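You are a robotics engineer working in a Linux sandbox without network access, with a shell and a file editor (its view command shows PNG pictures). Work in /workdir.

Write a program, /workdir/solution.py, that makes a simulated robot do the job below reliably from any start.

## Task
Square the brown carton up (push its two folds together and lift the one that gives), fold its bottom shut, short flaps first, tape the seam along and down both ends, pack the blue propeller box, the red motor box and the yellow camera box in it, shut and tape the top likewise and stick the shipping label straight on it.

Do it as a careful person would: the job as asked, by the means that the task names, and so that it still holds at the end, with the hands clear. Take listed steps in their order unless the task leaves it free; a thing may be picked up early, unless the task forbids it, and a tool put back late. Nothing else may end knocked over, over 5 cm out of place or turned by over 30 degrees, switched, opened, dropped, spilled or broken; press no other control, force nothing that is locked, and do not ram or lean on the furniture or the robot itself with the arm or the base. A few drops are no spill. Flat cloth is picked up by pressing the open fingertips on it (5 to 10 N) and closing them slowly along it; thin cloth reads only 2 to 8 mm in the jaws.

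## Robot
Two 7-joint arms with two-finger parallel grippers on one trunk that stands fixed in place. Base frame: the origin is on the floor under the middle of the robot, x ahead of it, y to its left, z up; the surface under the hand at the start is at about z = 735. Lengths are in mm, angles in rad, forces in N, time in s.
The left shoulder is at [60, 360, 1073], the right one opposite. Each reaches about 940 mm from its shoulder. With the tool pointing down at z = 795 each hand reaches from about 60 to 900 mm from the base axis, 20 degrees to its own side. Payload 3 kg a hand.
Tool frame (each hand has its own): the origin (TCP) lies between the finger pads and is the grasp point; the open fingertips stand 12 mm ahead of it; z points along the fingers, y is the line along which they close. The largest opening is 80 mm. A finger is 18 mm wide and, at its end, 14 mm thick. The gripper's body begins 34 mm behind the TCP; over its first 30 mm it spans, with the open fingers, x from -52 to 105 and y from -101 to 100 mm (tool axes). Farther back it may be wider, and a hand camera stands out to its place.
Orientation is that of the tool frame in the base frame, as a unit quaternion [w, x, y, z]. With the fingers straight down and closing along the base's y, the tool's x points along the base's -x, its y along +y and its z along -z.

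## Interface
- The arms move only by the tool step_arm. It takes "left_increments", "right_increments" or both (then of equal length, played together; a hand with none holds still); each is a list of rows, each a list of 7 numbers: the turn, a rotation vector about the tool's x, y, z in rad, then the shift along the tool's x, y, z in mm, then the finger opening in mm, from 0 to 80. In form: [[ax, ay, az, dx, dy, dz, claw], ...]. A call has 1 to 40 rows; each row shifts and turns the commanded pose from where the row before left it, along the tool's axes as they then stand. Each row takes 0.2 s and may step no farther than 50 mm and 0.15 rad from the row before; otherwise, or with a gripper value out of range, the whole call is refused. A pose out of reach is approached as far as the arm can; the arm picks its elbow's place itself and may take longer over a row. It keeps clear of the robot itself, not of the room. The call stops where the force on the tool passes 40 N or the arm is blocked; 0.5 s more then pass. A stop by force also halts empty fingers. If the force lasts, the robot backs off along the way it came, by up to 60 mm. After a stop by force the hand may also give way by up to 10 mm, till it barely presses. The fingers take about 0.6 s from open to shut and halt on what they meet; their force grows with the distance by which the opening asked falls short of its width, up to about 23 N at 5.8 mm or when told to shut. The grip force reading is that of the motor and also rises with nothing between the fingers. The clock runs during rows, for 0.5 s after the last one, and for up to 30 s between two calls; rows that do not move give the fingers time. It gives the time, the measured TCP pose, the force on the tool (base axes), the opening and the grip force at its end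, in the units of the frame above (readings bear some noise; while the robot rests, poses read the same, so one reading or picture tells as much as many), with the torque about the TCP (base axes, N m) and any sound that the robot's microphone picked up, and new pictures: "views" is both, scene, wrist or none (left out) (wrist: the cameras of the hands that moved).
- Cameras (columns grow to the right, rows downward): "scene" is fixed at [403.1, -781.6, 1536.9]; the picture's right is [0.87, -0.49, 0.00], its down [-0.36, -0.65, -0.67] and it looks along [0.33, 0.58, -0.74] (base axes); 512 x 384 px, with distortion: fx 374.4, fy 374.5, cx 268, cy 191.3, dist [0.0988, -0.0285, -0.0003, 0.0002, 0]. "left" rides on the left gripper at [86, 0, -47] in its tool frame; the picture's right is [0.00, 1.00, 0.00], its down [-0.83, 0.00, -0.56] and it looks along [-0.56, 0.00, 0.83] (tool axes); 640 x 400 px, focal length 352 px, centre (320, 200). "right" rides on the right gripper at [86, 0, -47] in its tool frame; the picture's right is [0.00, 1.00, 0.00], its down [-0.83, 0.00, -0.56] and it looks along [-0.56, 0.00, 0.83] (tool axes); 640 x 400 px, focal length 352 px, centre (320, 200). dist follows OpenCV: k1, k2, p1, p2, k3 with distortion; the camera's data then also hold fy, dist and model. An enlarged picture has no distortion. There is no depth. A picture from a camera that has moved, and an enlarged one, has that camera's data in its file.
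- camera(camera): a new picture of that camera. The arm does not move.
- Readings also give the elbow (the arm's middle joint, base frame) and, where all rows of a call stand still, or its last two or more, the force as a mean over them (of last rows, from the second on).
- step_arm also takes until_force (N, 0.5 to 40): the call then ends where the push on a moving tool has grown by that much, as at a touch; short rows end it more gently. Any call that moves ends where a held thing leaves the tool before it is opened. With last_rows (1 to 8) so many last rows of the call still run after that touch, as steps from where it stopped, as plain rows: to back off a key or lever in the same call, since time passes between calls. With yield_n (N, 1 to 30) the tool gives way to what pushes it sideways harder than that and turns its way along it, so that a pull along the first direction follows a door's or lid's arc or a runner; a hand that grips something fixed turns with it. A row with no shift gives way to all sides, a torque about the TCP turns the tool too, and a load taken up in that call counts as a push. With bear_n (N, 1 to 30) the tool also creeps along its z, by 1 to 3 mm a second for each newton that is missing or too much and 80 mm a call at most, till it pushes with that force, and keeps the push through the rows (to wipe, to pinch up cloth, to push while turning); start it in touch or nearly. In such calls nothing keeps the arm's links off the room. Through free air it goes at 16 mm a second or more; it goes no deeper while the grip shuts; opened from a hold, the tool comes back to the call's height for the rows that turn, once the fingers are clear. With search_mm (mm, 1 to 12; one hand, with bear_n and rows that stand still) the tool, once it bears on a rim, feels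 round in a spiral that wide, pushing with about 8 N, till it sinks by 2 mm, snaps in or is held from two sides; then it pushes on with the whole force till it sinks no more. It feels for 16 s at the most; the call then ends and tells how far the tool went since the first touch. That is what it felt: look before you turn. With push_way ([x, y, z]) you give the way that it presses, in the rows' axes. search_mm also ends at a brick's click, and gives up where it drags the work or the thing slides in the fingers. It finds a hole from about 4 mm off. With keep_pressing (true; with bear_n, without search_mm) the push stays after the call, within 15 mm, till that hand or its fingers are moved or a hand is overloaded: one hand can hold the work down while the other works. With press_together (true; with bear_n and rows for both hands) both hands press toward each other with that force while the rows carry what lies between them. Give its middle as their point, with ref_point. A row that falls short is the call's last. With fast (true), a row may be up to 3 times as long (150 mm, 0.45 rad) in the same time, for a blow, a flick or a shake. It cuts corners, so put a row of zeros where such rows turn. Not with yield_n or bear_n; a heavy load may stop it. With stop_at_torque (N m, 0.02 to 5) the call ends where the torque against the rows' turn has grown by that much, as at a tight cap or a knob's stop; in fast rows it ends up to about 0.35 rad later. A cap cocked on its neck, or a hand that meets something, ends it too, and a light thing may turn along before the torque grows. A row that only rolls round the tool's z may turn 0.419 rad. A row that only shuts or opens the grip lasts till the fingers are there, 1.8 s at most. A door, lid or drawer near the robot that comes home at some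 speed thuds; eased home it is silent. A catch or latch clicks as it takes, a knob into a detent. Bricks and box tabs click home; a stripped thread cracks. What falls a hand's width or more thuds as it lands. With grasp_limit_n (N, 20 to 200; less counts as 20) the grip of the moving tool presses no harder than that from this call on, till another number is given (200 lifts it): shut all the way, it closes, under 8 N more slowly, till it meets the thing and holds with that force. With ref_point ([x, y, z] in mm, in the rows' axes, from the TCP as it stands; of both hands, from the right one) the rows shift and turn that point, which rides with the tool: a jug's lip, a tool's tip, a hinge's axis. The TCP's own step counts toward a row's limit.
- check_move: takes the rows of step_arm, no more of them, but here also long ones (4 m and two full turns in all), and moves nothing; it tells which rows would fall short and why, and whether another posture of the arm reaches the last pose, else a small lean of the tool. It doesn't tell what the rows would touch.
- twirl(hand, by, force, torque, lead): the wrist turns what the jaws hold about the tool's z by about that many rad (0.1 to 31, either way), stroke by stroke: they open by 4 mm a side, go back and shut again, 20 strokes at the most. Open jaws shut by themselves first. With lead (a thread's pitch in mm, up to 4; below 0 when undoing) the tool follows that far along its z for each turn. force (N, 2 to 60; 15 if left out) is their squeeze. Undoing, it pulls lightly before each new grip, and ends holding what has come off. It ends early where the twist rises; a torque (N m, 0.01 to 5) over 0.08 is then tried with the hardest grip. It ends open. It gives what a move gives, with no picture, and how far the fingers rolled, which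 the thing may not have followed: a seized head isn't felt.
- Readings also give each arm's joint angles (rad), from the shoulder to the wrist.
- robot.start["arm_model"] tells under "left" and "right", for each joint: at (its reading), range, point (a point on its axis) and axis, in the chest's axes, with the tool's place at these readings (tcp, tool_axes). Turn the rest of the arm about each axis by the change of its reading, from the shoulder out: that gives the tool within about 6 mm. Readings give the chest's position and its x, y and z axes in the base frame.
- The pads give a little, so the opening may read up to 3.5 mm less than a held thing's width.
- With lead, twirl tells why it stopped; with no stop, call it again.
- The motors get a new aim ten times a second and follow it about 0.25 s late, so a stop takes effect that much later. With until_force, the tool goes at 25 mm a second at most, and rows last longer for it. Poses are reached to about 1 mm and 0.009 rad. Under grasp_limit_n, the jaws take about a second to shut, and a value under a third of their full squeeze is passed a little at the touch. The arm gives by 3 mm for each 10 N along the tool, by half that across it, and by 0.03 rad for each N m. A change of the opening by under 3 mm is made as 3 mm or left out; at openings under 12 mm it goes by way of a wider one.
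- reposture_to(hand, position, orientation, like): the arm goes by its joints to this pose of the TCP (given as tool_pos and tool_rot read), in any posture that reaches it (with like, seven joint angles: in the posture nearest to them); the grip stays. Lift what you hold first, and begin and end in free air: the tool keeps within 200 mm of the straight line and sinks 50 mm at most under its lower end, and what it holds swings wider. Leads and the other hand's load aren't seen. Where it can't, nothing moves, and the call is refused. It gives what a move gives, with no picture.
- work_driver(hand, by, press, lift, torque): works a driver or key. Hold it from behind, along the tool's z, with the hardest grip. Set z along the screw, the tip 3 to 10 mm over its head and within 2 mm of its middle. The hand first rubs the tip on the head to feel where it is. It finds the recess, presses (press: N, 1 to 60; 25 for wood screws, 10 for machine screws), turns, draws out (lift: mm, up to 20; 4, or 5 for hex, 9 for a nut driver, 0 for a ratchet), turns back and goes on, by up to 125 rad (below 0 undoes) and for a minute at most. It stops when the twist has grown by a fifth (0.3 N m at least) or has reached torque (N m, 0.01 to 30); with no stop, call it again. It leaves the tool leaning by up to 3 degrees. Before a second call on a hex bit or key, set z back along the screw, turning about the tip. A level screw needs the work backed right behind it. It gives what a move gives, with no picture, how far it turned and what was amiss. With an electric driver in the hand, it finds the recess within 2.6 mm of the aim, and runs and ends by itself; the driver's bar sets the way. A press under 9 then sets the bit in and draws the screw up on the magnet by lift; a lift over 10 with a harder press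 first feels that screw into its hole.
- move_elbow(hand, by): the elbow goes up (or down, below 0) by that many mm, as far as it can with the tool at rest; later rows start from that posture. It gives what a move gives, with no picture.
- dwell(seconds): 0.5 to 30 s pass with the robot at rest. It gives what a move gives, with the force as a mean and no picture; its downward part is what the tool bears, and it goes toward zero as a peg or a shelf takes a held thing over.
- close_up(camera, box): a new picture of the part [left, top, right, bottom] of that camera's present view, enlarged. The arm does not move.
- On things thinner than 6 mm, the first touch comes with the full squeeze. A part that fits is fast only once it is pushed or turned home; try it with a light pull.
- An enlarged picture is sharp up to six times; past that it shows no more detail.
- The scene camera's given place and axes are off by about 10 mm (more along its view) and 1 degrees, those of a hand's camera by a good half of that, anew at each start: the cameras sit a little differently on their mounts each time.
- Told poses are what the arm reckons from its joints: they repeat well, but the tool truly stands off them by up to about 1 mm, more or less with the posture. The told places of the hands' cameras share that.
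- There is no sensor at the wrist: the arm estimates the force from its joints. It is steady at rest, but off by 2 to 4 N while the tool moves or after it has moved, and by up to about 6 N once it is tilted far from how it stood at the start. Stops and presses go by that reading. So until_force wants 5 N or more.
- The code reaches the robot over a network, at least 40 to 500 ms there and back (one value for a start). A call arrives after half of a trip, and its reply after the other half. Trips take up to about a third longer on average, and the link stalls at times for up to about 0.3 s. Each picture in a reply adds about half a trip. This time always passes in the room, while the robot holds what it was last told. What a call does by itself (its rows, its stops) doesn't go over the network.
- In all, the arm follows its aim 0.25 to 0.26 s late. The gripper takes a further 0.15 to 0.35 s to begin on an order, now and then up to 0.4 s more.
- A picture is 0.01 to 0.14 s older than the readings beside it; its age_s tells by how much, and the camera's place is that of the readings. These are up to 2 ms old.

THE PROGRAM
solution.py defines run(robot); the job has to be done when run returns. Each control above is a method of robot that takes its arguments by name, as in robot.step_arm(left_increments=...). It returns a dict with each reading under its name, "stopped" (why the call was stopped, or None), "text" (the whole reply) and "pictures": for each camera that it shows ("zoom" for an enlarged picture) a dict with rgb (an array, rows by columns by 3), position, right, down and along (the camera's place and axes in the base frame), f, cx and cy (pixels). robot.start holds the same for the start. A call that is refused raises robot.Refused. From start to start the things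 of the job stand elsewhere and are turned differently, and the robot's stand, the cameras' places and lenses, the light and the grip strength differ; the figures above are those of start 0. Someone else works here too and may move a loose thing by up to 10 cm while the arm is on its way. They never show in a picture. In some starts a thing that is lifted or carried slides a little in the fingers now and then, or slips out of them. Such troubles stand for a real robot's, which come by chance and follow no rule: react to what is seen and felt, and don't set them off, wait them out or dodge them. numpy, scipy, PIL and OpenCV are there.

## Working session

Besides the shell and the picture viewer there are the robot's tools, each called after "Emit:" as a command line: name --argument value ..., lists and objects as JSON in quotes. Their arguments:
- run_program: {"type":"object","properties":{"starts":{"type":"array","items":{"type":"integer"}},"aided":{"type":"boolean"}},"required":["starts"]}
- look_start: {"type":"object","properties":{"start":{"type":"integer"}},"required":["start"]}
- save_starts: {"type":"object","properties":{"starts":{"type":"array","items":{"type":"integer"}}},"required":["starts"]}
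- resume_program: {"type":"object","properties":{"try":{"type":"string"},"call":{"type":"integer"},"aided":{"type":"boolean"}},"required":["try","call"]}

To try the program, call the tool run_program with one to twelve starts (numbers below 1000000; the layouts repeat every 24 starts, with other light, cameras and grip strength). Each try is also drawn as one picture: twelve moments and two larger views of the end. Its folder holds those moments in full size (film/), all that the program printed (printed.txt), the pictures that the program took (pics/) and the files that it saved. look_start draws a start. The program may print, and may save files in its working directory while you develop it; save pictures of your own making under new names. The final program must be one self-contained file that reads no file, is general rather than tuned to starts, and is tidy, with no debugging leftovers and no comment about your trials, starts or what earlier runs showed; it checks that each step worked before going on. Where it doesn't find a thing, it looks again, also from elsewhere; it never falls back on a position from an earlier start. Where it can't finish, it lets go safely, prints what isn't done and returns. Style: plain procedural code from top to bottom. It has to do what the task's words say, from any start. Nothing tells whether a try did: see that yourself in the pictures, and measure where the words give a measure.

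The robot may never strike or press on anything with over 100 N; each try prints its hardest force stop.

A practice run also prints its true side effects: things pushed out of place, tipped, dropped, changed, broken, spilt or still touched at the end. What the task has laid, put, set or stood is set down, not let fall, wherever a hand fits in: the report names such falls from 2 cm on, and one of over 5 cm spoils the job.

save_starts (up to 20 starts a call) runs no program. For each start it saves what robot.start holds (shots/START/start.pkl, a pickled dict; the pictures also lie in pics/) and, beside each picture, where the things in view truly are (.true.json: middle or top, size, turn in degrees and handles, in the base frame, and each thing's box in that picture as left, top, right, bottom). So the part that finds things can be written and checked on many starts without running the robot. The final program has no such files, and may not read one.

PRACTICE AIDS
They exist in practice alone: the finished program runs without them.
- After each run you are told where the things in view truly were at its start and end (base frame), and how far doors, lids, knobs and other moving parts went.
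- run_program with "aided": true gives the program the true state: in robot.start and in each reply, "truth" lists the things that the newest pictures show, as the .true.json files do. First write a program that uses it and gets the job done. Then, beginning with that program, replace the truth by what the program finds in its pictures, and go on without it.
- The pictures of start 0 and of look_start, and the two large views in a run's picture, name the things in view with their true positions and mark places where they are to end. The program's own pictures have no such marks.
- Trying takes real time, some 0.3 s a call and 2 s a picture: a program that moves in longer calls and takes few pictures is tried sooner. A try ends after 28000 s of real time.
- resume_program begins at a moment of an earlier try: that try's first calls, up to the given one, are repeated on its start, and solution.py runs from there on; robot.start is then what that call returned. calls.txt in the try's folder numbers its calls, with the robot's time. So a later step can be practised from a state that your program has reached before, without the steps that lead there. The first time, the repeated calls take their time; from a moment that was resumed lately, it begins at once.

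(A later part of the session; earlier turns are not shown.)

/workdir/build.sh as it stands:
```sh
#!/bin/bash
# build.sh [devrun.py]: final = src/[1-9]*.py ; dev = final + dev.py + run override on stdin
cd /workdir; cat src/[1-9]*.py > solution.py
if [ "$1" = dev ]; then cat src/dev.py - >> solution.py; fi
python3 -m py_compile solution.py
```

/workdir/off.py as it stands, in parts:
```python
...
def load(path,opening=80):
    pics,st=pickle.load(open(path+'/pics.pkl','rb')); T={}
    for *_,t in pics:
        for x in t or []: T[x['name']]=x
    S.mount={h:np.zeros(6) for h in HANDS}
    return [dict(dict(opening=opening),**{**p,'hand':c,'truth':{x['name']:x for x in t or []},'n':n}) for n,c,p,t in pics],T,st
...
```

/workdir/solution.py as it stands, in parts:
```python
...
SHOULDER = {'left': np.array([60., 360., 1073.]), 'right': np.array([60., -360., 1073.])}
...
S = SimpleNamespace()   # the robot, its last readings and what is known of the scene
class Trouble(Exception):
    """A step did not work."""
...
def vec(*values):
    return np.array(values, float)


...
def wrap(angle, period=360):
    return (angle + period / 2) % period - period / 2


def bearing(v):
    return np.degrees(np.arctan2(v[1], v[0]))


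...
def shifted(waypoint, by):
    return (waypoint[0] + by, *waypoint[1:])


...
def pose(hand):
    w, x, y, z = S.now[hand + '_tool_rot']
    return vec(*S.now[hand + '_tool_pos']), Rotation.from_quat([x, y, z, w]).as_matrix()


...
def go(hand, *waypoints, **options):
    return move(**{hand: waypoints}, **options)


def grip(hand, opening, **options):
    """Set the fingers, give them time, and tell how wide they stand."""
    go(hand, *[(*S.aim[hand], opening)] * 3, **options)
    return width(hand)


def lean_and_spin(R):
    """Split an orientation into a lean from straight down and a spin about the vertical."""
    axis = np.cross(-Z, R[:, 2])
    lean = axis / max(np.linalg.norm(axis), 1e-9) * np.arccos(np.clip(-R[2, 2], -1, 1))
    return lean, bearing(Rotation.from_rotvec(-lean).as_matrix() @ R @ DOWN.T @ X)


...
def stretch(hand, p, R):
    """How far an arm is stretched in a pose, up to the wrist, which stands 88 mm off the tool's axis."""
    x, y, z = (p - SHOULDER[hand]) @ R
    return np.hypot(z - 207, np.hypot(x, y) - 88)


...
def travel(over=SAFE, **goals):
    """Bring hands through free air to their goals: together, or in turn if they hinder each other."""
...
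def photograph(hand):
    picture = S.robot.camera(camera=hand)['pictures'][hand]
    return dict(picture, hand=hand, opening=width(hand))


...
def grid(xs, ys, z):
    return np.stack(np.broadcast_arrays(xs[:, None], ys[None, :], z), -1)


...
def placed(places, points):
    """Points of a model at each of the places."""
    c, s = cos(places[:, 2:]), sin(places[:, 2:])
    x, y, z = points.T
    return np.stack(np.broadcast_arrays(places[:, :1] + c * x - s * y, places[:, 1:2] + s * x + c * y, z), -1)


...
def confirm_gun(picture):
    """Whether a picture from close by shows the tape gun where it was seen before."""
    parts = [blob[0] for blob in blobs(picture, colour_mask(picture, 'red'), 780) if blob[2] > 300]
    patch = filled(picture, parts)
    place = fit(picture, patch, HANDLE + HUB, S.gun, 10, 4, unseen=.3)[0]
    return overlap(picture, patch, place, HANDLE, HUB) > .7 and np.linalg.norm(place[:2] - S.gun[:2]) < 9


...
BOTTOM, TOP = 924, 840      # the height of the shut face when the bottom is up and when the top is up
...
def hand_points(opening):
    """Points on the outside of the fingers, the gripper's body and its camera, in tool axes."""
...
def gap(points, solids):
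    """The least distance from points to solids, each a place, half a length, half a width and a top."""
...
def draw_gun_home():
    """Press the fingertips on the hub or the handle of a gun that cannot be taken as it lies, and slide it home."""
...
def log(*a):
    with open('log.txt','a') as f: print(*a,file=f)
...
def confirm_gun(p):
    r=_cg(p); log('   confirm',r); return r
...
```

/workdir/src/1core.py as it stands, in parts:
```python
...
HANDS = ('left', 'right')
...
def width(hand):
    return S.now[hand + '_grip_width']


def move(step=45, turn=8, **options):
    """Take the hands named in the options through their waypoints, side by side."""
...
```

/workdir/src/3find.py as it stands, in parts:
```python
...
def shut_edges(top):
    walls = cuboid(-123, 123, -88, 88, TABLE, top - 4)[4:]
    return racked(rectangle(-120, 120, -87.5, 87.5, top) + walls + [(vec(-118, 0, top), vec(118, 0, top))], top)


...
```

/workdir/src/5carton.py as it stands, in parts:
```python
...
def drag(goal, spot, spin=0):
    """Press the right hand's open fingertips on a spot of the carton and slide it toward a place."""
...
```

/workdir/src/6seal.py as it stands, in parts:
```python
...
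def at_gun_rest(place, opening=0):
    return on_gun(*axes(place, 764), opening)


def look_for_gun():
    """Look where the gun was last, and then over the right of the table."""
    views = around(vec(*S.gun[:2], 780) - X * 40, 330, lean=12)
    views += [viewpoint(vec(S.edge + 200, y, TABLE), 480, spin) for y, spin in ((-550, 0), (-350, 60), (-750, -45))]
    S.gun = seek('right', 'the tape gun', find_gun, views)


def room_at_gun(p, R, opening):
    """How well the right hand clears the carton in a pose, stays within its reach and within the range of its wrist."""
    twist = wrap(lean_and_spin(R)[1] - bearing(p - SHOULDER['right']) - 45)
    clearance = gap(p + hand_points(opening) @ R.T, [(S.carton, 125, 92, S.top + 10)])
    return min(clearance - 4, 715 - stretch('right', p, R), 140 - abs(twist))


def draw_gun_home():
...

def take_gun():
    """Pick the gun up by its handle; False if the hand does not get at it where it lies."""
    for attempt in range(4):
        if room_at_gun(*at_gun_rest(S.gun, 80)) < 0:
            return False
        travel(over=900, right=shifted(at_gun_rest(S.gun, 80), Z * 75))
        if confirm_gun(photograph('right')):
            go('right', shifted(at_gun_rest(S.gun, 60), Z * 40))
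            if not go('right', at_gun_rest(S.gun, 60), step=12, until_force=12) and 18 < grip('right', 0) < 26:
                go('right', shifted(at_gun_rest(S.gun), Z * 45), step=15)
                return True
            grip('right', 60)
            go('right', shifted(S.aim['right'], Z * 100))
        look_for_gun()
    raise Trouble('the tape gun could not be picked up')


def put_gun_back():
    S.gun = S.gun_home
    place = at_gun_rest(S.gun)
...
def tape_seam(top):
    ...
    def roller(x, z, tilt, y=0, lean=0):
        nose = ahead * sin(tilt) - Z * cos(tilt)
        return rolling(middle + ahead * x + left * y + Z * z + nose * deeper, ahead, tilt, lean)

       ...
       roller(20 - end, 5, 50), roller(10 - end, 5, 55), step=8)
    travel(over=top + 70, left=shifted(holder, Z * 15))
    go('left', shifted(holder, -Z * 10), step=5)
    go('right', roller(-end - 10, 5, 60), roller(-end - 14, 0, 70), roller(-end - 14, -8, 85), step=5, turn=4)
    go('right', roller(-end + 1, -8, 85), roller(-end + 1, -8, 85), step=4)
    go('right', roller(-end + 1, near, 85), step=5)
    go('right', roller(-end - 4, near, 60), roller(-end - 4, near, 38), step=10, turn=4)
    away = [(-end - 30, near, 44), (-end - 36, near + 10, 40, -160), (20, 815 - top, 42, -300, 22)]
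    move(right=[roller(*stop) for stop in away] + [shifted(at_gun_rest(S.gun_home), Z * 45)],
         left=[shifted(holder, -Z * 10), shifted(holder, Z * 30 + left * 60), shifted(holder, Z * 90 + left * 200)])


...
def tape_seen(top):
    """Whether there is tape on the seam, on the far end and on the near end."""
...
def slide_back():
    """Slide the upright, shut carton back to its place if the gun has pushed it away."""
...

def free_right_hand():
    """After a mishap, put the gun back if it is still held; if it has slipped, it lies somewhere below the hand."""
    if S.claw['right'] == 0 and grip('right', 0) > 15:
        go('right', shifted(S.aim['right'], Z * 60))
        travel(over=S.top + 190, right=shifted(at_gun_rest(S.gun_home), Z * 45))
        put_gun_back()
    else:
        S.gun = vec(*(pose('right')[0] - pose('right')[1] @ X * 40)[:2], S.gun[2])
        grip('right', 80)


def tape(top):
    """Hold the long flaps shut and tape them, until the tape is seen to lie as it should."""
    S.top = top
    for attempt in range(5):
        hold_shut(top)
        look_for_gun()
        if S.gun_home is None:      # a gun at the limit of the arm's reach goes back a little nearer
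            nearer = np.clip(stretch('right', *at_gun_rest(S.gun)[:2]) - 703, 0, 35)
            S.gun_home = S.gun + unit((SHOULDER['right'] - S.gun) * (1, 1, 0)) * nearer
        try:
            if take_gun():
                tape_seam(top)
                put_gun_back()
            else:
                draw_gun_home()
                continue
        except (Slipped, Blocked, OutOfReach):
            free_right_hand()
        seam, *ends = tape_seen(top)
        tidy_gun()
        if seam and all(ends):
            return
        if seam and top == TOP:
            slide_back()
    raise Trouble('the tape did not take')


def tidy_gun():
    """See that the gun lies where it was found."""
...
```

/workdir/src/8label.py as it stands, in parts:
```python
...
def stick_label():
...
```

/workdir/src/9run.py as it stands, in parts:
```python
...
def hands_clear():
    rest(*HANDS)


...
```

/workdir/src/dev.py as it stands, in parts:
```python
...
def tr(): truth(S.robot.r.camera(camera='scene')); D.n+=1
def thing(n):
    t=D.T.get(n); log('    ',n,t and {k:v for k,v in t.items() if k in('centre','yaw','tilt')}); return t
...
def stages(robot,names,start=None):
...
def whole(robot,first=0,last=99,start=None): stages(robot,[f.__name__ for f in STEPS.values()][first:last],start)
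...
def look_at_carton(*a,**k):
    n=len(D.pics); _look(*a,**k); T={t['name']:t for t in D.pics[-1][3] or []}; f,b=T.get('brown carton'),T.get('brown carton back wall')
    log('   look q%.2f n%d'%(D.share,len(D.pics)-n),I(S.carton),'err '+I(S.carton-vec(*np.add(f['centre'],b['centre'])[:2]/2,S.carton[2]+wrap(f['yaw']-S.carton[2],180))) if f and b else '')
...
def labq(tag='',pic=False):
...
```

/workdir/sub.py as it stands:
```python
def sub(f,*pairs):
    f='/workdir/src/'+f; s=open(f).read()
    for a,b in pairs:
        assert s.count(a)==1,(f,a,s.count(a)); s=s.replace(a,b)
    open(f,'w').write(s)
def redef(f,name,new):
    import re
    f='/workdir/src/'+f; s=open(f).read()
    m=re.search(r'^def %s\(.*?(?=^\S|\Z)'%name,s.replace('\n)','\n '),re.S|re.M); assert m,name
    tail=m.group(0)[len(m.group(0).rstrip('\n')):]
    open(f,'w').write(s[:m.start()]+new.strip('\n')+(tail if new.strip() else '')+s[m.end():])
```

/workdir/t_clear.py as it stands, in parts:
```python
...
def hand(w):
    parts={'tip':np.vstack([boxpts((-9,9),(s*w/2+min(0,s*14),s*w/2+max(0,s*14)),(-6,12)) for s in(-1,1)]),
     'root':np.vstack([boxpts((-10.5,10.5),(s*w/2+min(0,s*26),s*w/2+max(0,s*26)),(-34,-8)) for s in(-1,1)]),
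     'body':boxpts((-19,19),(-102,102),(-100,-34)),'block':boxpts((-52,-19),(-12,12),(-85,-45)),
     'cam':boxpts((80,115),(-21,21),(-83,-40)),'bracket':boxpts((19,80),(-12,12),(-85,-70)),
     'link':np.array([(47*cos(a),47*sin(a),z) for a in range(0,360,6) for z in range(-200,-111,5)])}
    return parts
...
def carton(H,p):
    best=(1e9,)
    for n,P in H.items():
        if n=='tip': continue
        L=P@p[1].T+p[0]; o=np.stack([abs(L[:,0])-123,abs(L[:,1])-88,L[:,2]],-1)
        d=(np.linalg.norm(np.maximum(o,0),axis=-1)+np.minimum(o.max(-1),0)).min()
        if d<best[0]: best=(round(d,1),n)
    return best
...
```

View /workdir/v/m.png

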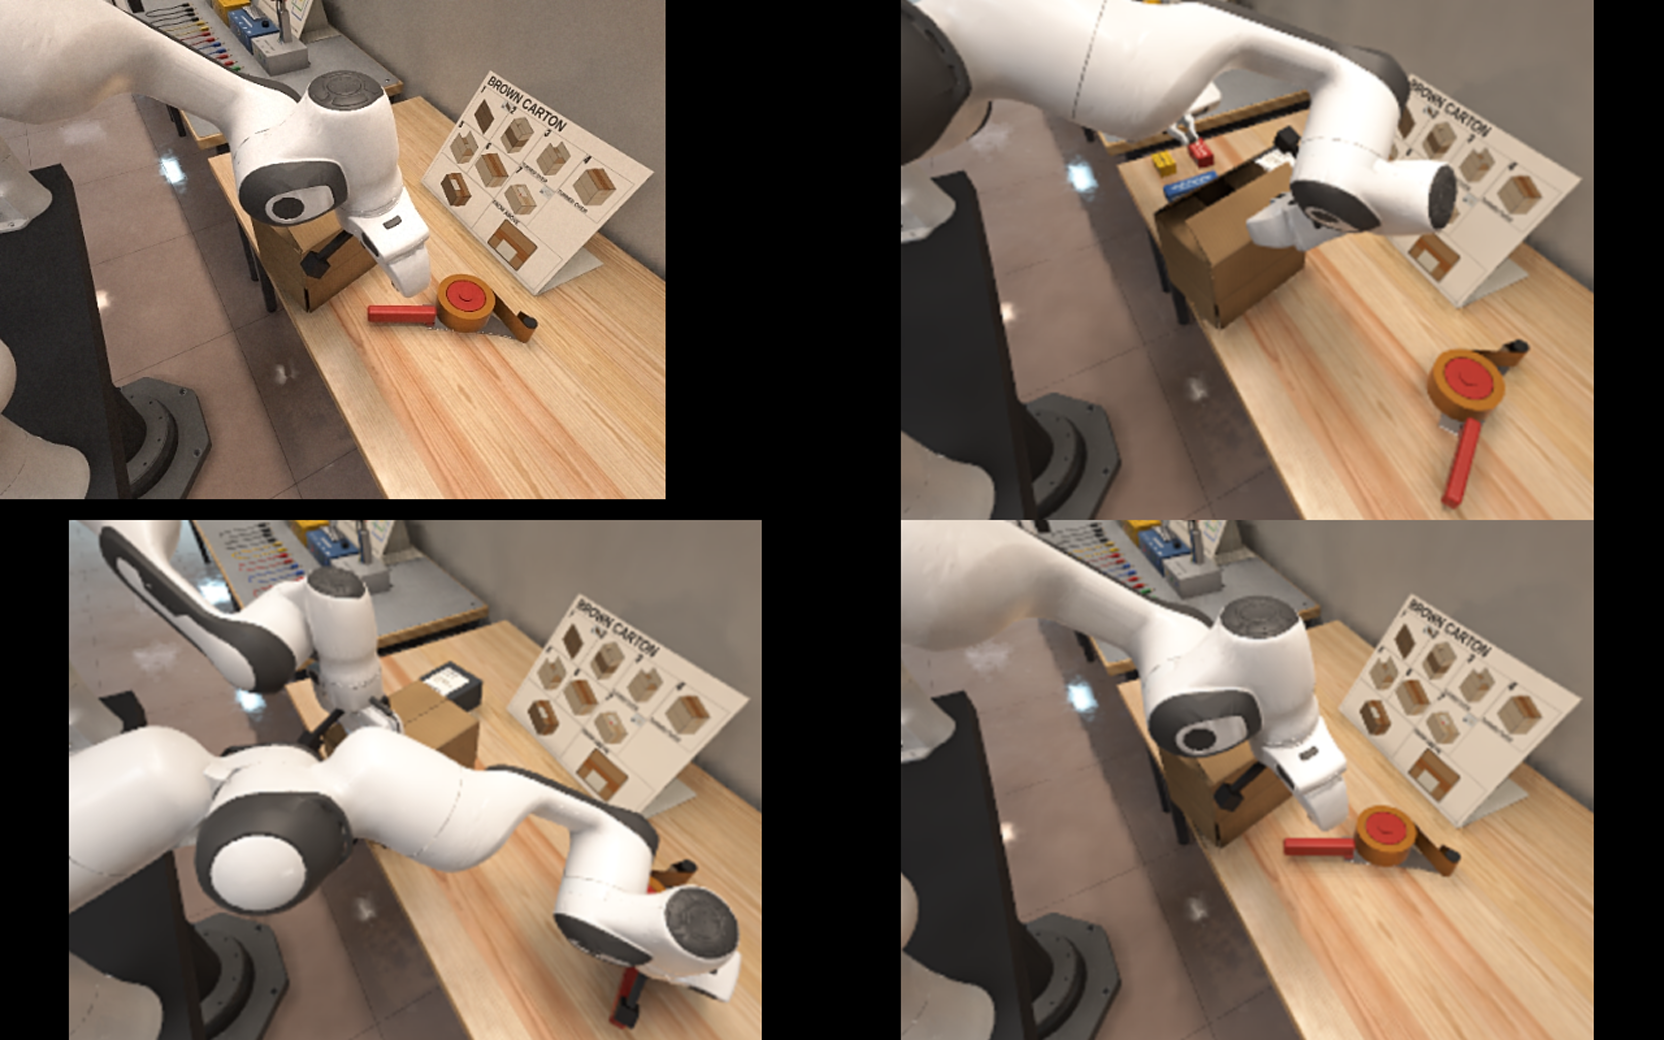

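```bash
cd /workdir && python3 - <<'E'
from sub import *
redef('6seal.py','room_at_gun','''def room_at_gun(p, R, opening):
    """How well the right hand and forearm clear the carton in a pose, and how well the arm reaches that pose."""
    twist = wrap(lean_and_spin(R)[1] - bearing(p - SHOULDER['right']) - 45)
    forearm = p - R @ Z * 207 + grid(vec(-190, -140, -90, -40), vec(0, 65, 130), -65).reshape(-1, 3)
    clearance = gap(np.vstack([p + hand_points(opening) @ R.T, forearm]), [(S.carton, 125, 92, S.top + 10)])
    return min(clearance - 4, 715 - stretch('right', p, R), 140 - abs(twist))
''')
redef('6seal.py','take_gun','''def take_gun():
    """Pick the gun up by its handle; False if the hand does not get at it where it lies."""
    for attempt in range(4):
        if room_at_gun(*at_gun_rest(S.gun, 80)) < 0:
            return False
        travel(over=900, right=shifted(at_gun_rest(S.gun, 80), Z * 75))
        if confirm_gun(photograph('right')):
            with suppress(Blocked):
                go('right', shifted(at_gun_rest(S.gun, 60), Z * 40))
                if not go('right', at_gun_rest(S.gun, 60), step=12, until_force=12) and 18 < grip('right', 0) < 26:
                    go('right', shifted(at_gun_rest(S.gun), Z * 45), step=15)
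                    return True
            grip('right', 60)
            go('right', shifted(S.aim['right'], Z * 100))
            look_for_gun()
            return False
        look_for_gun()
    raise Trouble('the tape gun could not be picked up')
''')
redef('6seal.py','free_right_hand','''def free_right_hand():
    """After a mishap, put the gun back if it is still held; if it has slipped, it lies somewhere below the hand."""
    with suppress(Slipped):
        if S.claw['right'] == 0 and grip('right', 0) > 15:
            go('right', shifted(S.aim['right'], Z * 60))
            travel(over=S.top + 190, right=shifted(at_gun_rest(S.gun_home), Z * 45))
            return put_gun_back()
    S.gun = vec(*(pose('right')[0] - pose('right')[1] @ X * 40)[:2], S.gun[2])
    grip('right', 80)
''')
sub('6seal.py',("        if seam and top == TOP:","        if seam and any(ends) and top == TOP:"))
E
./build.sh; python3 - <<'E'
import pickle,glob,re
exec(open('solution.py').read())
out=[]
for d in sorted(glob.glob('runs/1[01][079]_*')):
    try: st=pickle.load(open(d+'/mark_fold_bottom.pkl','rb'))[0]
    except Exception: continue
    vars(S).update(st); S.top=BOTTOM
    p,R,o=at_gun_rest(S.gun,80)
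    fore=p-R@Z*207+grid(vec(-190,-140,-90,-40),vec(0,65,130),-65).reshape(-1,3)
    out.append('%s:%d/%d'%(d[-2:],gap(fore,[(S.carton,125,92,S.top+10)]),room_at_gun(p,R,o)))
print(*out)
S.carton=vec(629,-150,16); S.gun=vec(779,-391,-29); print(room_at_gun(*at_gun_rest(S.gun,80)),[ (z,round(room_at_gun(*shifted(at_gun_rest(S.gun,80),Z*z)))) for z in (45,55,75)])
E
python3 - <<'E'
import glob,re
for d in sorted(glob.glob('/workdir/runs/119_*')):
    L=[re.sub(r' +',' ',l.strip()) for l in open(d+'/log.txt')]
    for i,l in enumerate(L):
        if 'snap' in l and 'heard' in l:
            b=[x for x in L[:i] if x.startswith('look')][-1]; a=[x for x in L[i:] if x.startswith('look')][:1]
            j=max(k for k in range(i) if re.match(r'#\d+ l\(',L[k]) and 'r(' not in L[k])
            g=lambda s:' '.join(re.findall(r'[eF]\([^)]*\)|M\S+',s))
            print(d[-2:],re.findall(r'\([^)]*\)',b)[0],a and re.findall(r'\([^)]*\)',a[0])[0],'L',g(L[j]),'|',' | '.join(g(x) for x in L[j+2:j+4]),re.findall(r'gf\d+',L[j+2]))
E
```

```text
41:172/84 44:115/98 45:236/128 51:325/19 52:137/104 53:276/80 54:182/122 55:231/109 56:125/113 57:170/96 58:149/116 59:294/8 55:232/109 59:294/8 60:238/122 61:130/96 62:227/104 63:263/107 64:131/95 65:173/87 66:264/47 67:119/115 68:115/98 69:239/127 71:203/97 82:148/116 83:295/8 84:239/122 85:131/95 86:228/105 87:268/106 88:132/94 89:172/85 90:265/47 91:119/115 92:120/98
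-35.46939913806159 [(45, 2), (55, 12), (75, 32)]
71 (628,-148,15) (633,-150,17) L e(0,-1,10) F(-1,-1,17) | e(-5,-1,0) F(-10,-10,-5) M0.98 | e(-5,-1,1) F(-9,-7,-6) M1.01 ['gf35']
71 (635,-150,16) (635,-139,17) L e(1,-1,10) F(-7,4,16) | e(-5,-2,1) F(-11,-12,-9) M1.15 | e(-5,-2,1) F(-11,-10,-6) M0.98 ['gf35']
82 (597,-131,22) (595,-119,25) L e(2,-1,10) F(-2,1,19) | e(-4,-1,-2) F(-19,-4,-3) M0.74 | e(-4,-1,-1) F(-16,-3,-4) M0.72 ['gf35']
82 (601,-131,22) (597,-119,23) L e(0,0,10) F(-7,5,20) | e(-5,-2,1) F(-18,-5,-4) M0.69 | e(-5,-2,1) F(-18,-3,-2) M0.62 ['gf36']
82 (601,-131,22) (597,-119,23) L e(0,0,10) F(-7,5,20) | e(-5,-2,1) F(-18,-5,-4) M0.69 | e(-5,-2,1) F(-18,-3,-2) M0.62 ['gf36']
83 (667,-138,8) (670,-132,11) L e(1,-1,10) F(-3,2,17) | e(-6,-2,-3) F(-14,-4,-8) M0.57 | e(-5,-1,-2) F(-13,-3,-7) M0.57 ['gf37']
83 (672,-140,8) (676,-129,10) L e(0,1,9) F(-6,5,17) | e(-4,-2,-2) F(-15,-4,-7) M0.59 | e(-4,-2,-1) F(-12,-3,-7) M0.45 ['gf37']
83 (672,-140,8) (676,-129,10) L e(0,1,9) F(-6,5,17) | e(-4,-2,-2) F(-15,-4,-7) M0.59 | e(-4,-2,-1) F(-12,-3,-7) M0.45 ['gf37']
84 (583,-174,22) (578,-164,22) L e(2,-2,10) F(-6,2,17) | e(-2,0,0) F(-10,-3,-2) M0.56 | e(-1,-1,1) F(-9,0,-3) M0.38 ['gf23']
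84 (590,-172,22) (585,-161,22) L e(1,-1,9) F(-9,6,19) | e(-3,-2,0) F(-11,-1,-3) M0.65 | e(-2,-1,1) F(-8,-3,-2) M0.69 ['gf23']
84 (590,-172,22) (585,-161,22) L e(1,-1,9) F(-9,6,19) | e(-3,-2,0) F(-11,-1,-3) M0.65 | e(-2,-1,1) F(-8,-3,-2) M0.69 ['gf23']
85 (683,-89,0) (690,-77,4) L e(0,-2,10) F(-5,0,16) | e(-6,0,-2) F(-15,0,-7) M0.69 | e(-5,0,-1) F(-13,1,-5) M0.63 ['gf42']
85 (689,-90,0) (693,-78,2) L e(0,0,10) F(-7,3,20) | e(-7,1,1) F(-17,-1,-7) M0.76 | e(-6,1,1) F(-16,-1,-6) M0.69 ['gf44']
86 (686,-86,0) [] L e(0,-2,10) F(-2,0,17) | e(-5,1,-2) F(-9,1,-3) M0.57 | e(-4,1,-1) F(-7,2,-1) M0.43 ['gf22']
87 (663,-157,7) (665,-145,10) L e(1,-2,10) F(-5,0,15) | e(-6,-1,-1) F(-13,-1,-1) M0.55 | e(-6,-1,-1) F(-10,0,1) M0.39 ['gf29']
87 (667,-160,7) (666,-148,7) L e(0,1,10) F(-7,5,19) | e(-4,0,-1) F(-15,0,0) M0.64 | e(-4,0,0) F(-12,1,0) M0.60 ['gf29']
87 (667,-160,7) (666,-148,7) L e(0,1,10) F(-7,5,19) | e(-4,0,-1) F(-15,0,0) M0.64 | e(-4,0,0) F(-12,1,0) M0.60 ['gf29']
88 (630,-135,15) (635,-135,18) L e(1,-2,9) F(-2,-1,16) | e(-4,-1,0) F(-15,-7,-5) M0.95 | e(-5,-1,0) F(-13,-6,-2) M0.63 ['gf45']
88 (635,-137,16) (637,-126,18) L e(0,0,9) F(-6,5,16) | e(-4,-2,1) F(-14,-6,-2) M0.71 | e(-5,-2,1) F(-15,-6,-2) M0.71 ['gf45']
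89 (666,-137,8) (669,-126,11) L e(1,-1,10) F(-2,1,16) | e(-6,0,-1) F(-14,-1,-5) M1.07 | e(-5,0,0) F(-13,-1,-5) M1.04 ['gf38']
89 (670,-141,8) (671,-128,9) L e(0,0,10) F(-6,3,18) | e(-5,-1,0) F(-15,-1,-4) M0.88 | e(-5,-1,1) F(-15,-2,-3) M0.75 ['gf39']
91 (596,-131,22) (596,-121,24) L e(0,0,9) F(-2,1,16) | e(-4,-2,-1) F(-13,-9,-4) M1.25 | e(-4,-2,-1) F(-14,-6,-1) M1.12 ['gf34']
91 (602,-131,23) (600,-122,24) L e(0,0,9) F(-5,4,18) | e(-4,-1,2) F(-16,-11,-1) M1.27 | e(-3,-1,2) F(-14,-6,1) M1.29 ['gf34']
91 (602,-131,23) (600,-122,24) L e(0,0,9) F(-5,4,18) | e(-4,-1,2) F(-16,-11,-1) M1.27 | e(-3,-1,2) F(-14,-6,1) M1.29 ['gf34']
92 (598,-126,24) (600,-118,26) L e(1,-1,10) F(-3,-1,17) | e(-4,-2,0) F(-12,-4,-9) M0.51 | e(-5,-2,1) F(-14,-3,-7) M0.66 ['gf42']
92 (600,-135,23) (595,-123,24) L e(-1,0,10) F(-6,4,19) | e(-7,-3,-1) F(-19,-6,-4) M0.61 | e(-6,-3,-1) F(-18,-5,-6) M0.58 ['gf41']
92 (600,-135,23) (595,-123,24) L e(-1,0,10) F(-6,4,19) | e(-7,-3,-1) F(-19,-6,-4) M0.61 | e(-6,-3,-1) F(-18,-5,-6) M0.58 ['gf41']
```

```bash
cd /workdir && python3 - <<'E'
from sub import *
sub('6seal.py',("""    move(right=[roller(*stop) for stop in away] + [shifted(at_gun_rest(S.gun_home), Z * 45)],
         left=[shifted(holder, -Z * 10), shifted(holder, Z * 30 + left * 60), shifted(holder, Z * 90 + left * 200)])
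""","""    move(right=[roller(*stop) for stop in away] + [shifted(at_gun_rest(S.gun_home), Z * 45)],
         left=[shifted(holder, Z * z + left * y) for z, y in ((-10, 0), (30, 0), (90, 200))])
"""))
E
grep "^==" runs/119_start71/log.txt | tr '\n' ' '; sed -n 132,135p runs/119_start90/calls.txt;  sed -n 179,181p runs/119_start86/calls.txt
./build.sh dev <<'E'
def run(robot):
    p=vec(*robot.start['right_tool_pos'])
    def fresh():
        S.aim={h:pose(h) for h in HANDS}; S.claw={h:80 if width(h)>50 else 40 if width(h)>30 else 0 for h in HANDS}
    def g90():
        fresh(); S.top=BOTTOM; S.gun_home=S.gun.copy(); S.gun=vec(*(pose('right')[0]-pose('right')[1]@X*40)[:2],S.gun[2])
        tape_seen(BOTTOM); tidy_gun(); tr(); thing('red tape gun'); log('home',S.gun_home); tape(BOTTOM); tr()
    def g71():
        drag(S.carton+vec(28,22,8),vec(0,0,TOP+3),90); look_at_carton(TOP-20,shut_edges(TOP))
        slide_back(); tape(TOP); stick_label(); hands_clear(); labq()
    if np.linalg.norm(p-vec(735,-433,926))<8: stages(robot,[g90],'/workdir/runs/119_start90/mark_fold_bottom.pkl')
    else: stages(robot,[g71],'/workdir/runs/119_start71/mark_tape_top.pkl')
E
```

```text
== survey call 10 t=12 == clear_the_table call 36 t=96 == square_carton call 61 t=167 == fold_bottom call 96 t=264 == tape_bottom call 143 t=389 == open_top call 180 t=495 == pack_boxes call 239 t=649 == fold_top call 274 t=737 == tape_top call 321 t=862 == stick_label call 368 t=961 == hands_clear call 370 t=968 132 329.5 s step_arm
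133 331.3 s step_arm
134 337.9 s step_arm
135 338.6 s step_arm
179 447.4 s step_arm
180 448.0 s step_arm
181 448.1 s camera
```

Emit:
resume_program --try "119_start90" --call 133 --aided true

```text
start 90: the program ran to its end; ended at 492 s after 69 calls; force stops 0; side effects: none; picture: runs/120_start90/film.png
truly, at the start (base frame, mm): brown carton middle [624.0, -235.0, 737.0], turned -91.0 degrees; blue propeller box middle [755.0, -64.0, 750.0], turned 5.0 degrees; brown carton inside top [579.0, -235.0, 823.0], turned -91.0 degrees; red motor box middle [724.0, 120.0, 752.0], turned 85.0 degrees; yellow camera box middle [632.0, 44.0, 752.0], turned -6.0 degrees; shipping label middle [836.0, 65.0, 810.0], turned -76.0 degrees; brown carton left bottom flap middle [534.0, -199.0, 744.0], turned to 0.0 degrees (shut 90.0, open 0.0); brown carton front bottom flap middle [530.0, -234.0, 737.0], turned to 0.0 degrees (shut 90.0, open 0.0); brown carton left wall middle [624.0, -200.0, 744.0], turned to 2.0 degrees (shut 90.0, open 0.0); brown carton back bottom flap middle [528.0, -404.0, 747.0], turned to 0.0 degrees (shut 90.0, open 0.0); brown carton right bottom flap middle [531.0, -439.0, 740.0], turned to -0.0 degrees (shut 90.0, open 0.0); brown carton back wall middle [622.0, -405.0, 747.0], turned to 178.0 degrees (shut 90.0, open 0.0); brown carton left top flap middle [714.0, -201.0, 744.0], turned to 0.0 degrees (shut 90.0, open 0.0); brown carton front top flap middle [718.0, -237.0, 737.0], turned to 0.0 degrees (shut 90.0, open 0.0); brown carton right wall middle [621.0, -441.0, 740.0], turned to 2.0 degrees (shut 90.0, open 0.0); label feeder middle [862.0, 71.0, 772.0], turned -76.0 degrees
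truly, at the end (base frame, mm): brown carton middle [652.0, -234.0, 871.0], turned 15.0 degrees; blue propeller box middle [648.0, 149.0, 750.0], turned -180.0 degrees; brown carton inside top [629.0, -150.0, 916.0], turned 15.0 degrees; red motor box middle [721.0, 269.0, 752.0], turned 89.0 degrees; yellow camera box middle [618.0, 269.0, 752.0], turned -90.0 degrees; shipping label middle [836.0, 65.0, 810.0], turned -76.0 degrees; red tape gun middle [819.0, -599.0, 764.0], turned 31.0 degrees; brown carton front bottom flap middle [640.0, -192.0, 922.0], turned to 90.2 degrees (shut 90.0, open 0.0); brown carton front top flap middle [651.0, -233.0, 778.0], turned to 0.6 degrees (shut 90.0, open 0.0); brown carton left bottom flap middle [556.0, -171.0, 918.0], turned to 90.0 degrees (shut 90.0, open 0.0)
truly, parts that move: brown carton left bottom flap turns from 90 (shut) to 0 (open) degrees: 0 at the start, 0 to 171.3 on the way, 90 at the end; brown carton front bottom flap turns from 90 (shut) to 0 (open) degrees: 0 at the start, 0 to 90.3 on the way, 90.2 at the end; brown carton left wall turns from 90 (shut) to 0 (open) degrees: 2 at the start, 2 to 95.4 on the way, 87.7 at the end; brown carton back bottom flap turns from 90 (shut) to 0 (open) degrees: 0 at the start, -2.8 to 90.3 on the way, 90.3 at the end; brown carton right bottom flap turns from 90 (shut) to 0 (open) degrees: -0 at the start, -0 to 170.4 on the way, 90 at the end; brown carton back wall turns from 90 (shut) to 0 (open) degrees: 178 at the start, 84.6 to 178 on the way, 92.3 at the end; brown carton left top flap turns from 90 (shut) to 0 (open) degrees: 0 at the start, 0 to 0 on the way, 0 at the end; brown carton front top flap turns from 90 (shut) to 0 (open) degrees: 0 at the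 start, 0 to 1.7 on the way, 0.6 at the end
```

Emit:
resume_program --try "119_start71" --call 321 --aided true

```text
start 71: the program ran to its end; ended at 1099 s after 102 calls; force stops 0; side effects: none; picture: runs/121_start71/film.png
truly, at the start (base frame, mm): brown carton middle [618.0, -203.0, 737.0], turned -72.0 degrees; blue propeller box middle [586.0, 126.0, 750.0], turned -121.0 degrees; brown carton inside top [576.0, -217.0, 823.0], turned -72.0 degrees; red motor box middle [646.0, 248.0, 752.0], turned -165.0 degrees; yellow camera box middle [632.0, -15.0, 752.0], turned -123.0 degrees; shipping label middle [824.0, 45.0, 810.0], turned -87.0 degrees; brown carton front bottom flap middle [529.0, -232.0, 737.0], turned to 0.0 degrees (shut 90.0, open 0.0); brown carton left bottom flap middle [522.0, -197.0, 744.0], turned to 0.0 degrees (shut 90.0, open 0.0); brown carton back bottom flap middle [580.0, -394.0, 747.0], turned to 0.0 degrees (shut 90.0, open 0.0); brown carton left wall middle [608.0, -170.0, 744.0], turned to 2.0 degrees (shut 90.0, open 0.0); brown carton back wall middle [670.0, -365.0, 747.0], turned to 178.0 degrees (shut 90.0, open 0.0); brown carton left top flap middle [693.0, -143.0, 744.0], turned to 0.0 degrees (shut 90.0, open 0.0); brown carton front top flap middle [708.0, -175.0, 737.0], turned to 0.0 degrees (shut 90.0, open 0.0); brown carton back top flap middle [759.0, -337.0, 747.0], turned to 0.0 degrees (shut 90.0, open 0.0); label feeder middle [850.0, 46.0, 772.0], turned -87.0 degrees
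truly, at the end (base frame, mm): brown carton middle [665.0, -230.0, 787.0], turned -161.0 degrees; shipping label middle [623.0, -104.0, 840.0], turned -71.0 degrees; red tape gun middle [711.0, -629.0, 764.0], turned -22.0 degrees; brown carton right top flap middle [559.0, -174.0, 832.0], turned to 93.0 degrees (shut 90.0, open 0.0); brown carton front top flap middle [651.0, -189.0, 838.0], turned to 90.3 degrees (shut 90.0, open 0.0); brown carton right wall middle [519.0, -189.0, 787.0], turned to 87.7 degrees (shut 90.0, open 0.0)
truly, parts that move: brown carton front bottom flap turns from 90 (shut) to 0 (open) degrees: 0 at the start, 0 to 90.3 on the way, 90 at the end; brown carton left bottom flap turns from 90 (shut) to 0 (open) degrees: 0 at the start, 0 to 162.9 on the way, 89.7 at the end; brown carton back bottom flap turns from 90 (shut) to 0 (open) degrees: 0 at the start, -2.7 to 90.3 on the way, 90 at the end; brown carton left wall turns from 90 (shut) to 0 (open) degrees: 2 at the start, 2 to 91.3 on the way, 87.7 at the end; brown carton back wall turns from 90 (shut) to 0 (open) degrees: 178 at the start, 88.7 to 178 on the way, 92.3 at the end; brown carton left top flap turns from 90 (shut) to 0 (open) degrees: 0 at the start, 0 to 165.4 on the way, 94 at the end; brown carton front top flap turns from 90 (shut) to 0 (open) degrees: 0 at the start, -95.6 to 90.4 on the way, 90.3 at the end; brown carton back top flap turns from 90 (shut) to 0 (open) degrees: 0 at the start, -95.9 to 90.4 on the way, 90.3 at the end
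```

```bash
cd /workdir; grep -v "^    T" runs/120_start90/log.txt | sed 's/  */ /g' | cut -c1-150 | head -32; grep "look\|tape_seen\|FAIL\|leant\| L " runs/120_start90/log.txt runs/121_start71/log.txt -h | cut -c1-150
```

```text
#114 l(420,300,1086) e(0,0,-4) F(0,-1,0) g80 r(678,-328,1166) e(0,0,0) F(0,1,0) g80 
#115 l(420,301,1090) e(0,1,0) F(0,-1,0) g80 
 look q0.55 n1 (629,-150,15) err (-1,2,0)
#118 r(783,-109,984) e(1,0,1) F(2,1,1) g80 
#120 r(496,-186,1007) e(1,-1,0) F(1,1,0) g80 
 tape_seen [True, False, False] standing (634,-150,16)
#122 r(607,-443,999) e(1,0,0) F(2,0,2) g80 
#124 r(778,-432,839) e(0,0,0) F(1,0,1) g80 
 confirm True
#126 r(778,-431,804) e(0,0,0) F(2,1,2) g60 
#127 r(779,-431,764) e(1,0,0) F(2,0,3) g60 
#128 r(778,-431,764) e(0,1,0) F(1,-1,4) g22 M0.06 gf25 
#129 r(779,-431,808) e(1,1,-1) F(2,0,-4) g22 M0.06 gf25 
#130 r(792,-635,764) e(1,0,-1) F(1,0,-2) g22 M-0.16 gf25 
#131 r(792,-635,765) e(1,0,0) F(2,1,1) g60 
#132 r(792,-634,894) e(0,0,-1) F(0,0,0) g60 
#133 r(653,-600,999) e(0,0,0) F(1,1,2) g80 
 red tape gun {'centre': [817.0, -600.0, 764.0], 'yaw': 31.0, 'tilt': 0}
home [ 817.21 -599.84 30.58]
#136 r(678,-327,1166) e(1,0,0) F(0,0,1) g80 
#137 l(420,300,1090) e(0,0,0) F(0,0,0) g80 
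#138 l(519,-64,1076) e(99,-364,-14) F(0,-2,1) g80 
 look q0.60 n1 (629,-151,14) err (-1,1,-1)
#140 l(546,-173,1016) e(-1,-1,0) F(0,-2,1) g80 
#141 l(546,-173,960) e(0,-1,2) F(0,-2,5) g40 
#142 l(547,-174,936) e(0,-2,9) F(-2,-2,16) g39 
 look q0.71 n1 (629,-149,14) err (0,1,-1)
#144 r(655,-599,998) e(0,1,-1) F(2,1,1) g80 
#146 r(793,-634,838) e(0,0,-1) F(1,1,2) g80 
 confirm True
#148 r(793,-634,804) e(0,0,0) F(2,0,1) g60 
#149 r(794,-634,765) e(1,0,1) F(0,0,3) g60 
   look q0.55 n1 (629,-150,15) err (-1,2,0)
   tape_seen [True, False, False] standing (634,-150,16)
   look q0.60 n1 (629,-151,14) err (-1,1,-1)
   look q0.71 n1 (629,-149,14) err (0,1,-1)
   look q0.71 n1 (629,-150,16) err (-3,-1,1)
   tape_seen [True, True, True] standing (634,-150,16)
   look q0.75 n1 (667,-114,23) err (-1,0,0)
   look q0.71 n1 (635,-149,18) err (1,1,0)
   look q0.79 n1 (633,-150,18) err (0,1,0)
   look q0.66 n1 (633,-150,18) 
   look q0.76 n1 (640,-147,19) err (0,1,0)
   tape_seen [True, True, True] standing (634,-150,16)
   look q0.80 n1 (640,-147,19) err (0,1,0)
   look q0.74 n1 (634,-149,19) err (0,0,0)
   look q0.74 n1 (634,-149,19) err (0,0,0)
      L  feeder (-210,-138,30) carton (5,46,0) yaw -71.0 tilt 0 hand (-203,-403,251) [76.0, 114.0, 0.0] [839.0, 841.0] 
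```

```bash
cd /workdir && ./build.sh && cat > t_gunmc.py <<'E'
exec(open('solution.py').read())
class Done(Exception): pass
def travel(**k): raise Done
r=np.random.default_rng(0); from collections import Counter
C=Counter(); bad=[]
for i in range(260):
    S.top=(BOTTOM,TOP)[i%2]; S.carton=[vec(629,-150,16),vec(600,-130,23),vec(688,-90,0),vec(667,-160,7)][i//2%4]; S.gun_home=vec(S.carton[0]+130,S.carton[1]-450,0)
    S.gun=vec(r.uniform(680,880),S.carton[1]-r.uniform(150,330),r.uniform(-70,70))
    pts=placed(S.gun[None],np.array([(-153,-17,0),(-80,-17,0),(35,60,0),(35,-45,0),(141,-50,0),(88,9,0),(-18,9,0)],float))[0]
    if gap(pts+Z*760,[(S.carton,125,92,S.top)])<0: continue
    if room_at_gun(*at_gun_rest(S.gun,80))>=0: C['take',S.top]+=1; continue
    try: draw_gun_home()
    except Done: C['draw',S.top]+=1
    except Trouble: C['none',S.top]+=1; bad.append((int(S.top),*np.round(S.gun).astype(int).tolist(),'|',*S.carton.astype(int).tolist()))
print(sorted(C.items())); [print(*b) for b in bad]
E
time python3 t_gunmc.py
```

```text
[(('draw', 840), 13), (('draw', 924), 46), (('take', 840), 114), (('take', 924), 79)]
real	0m14.813s
user	0m14.717s
sys	0m0.129s
```

```bash
cd /workdir && ./build.sh dev <<'E'
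def run(robot): whole(robot)
E
```

```text
(no output)
```

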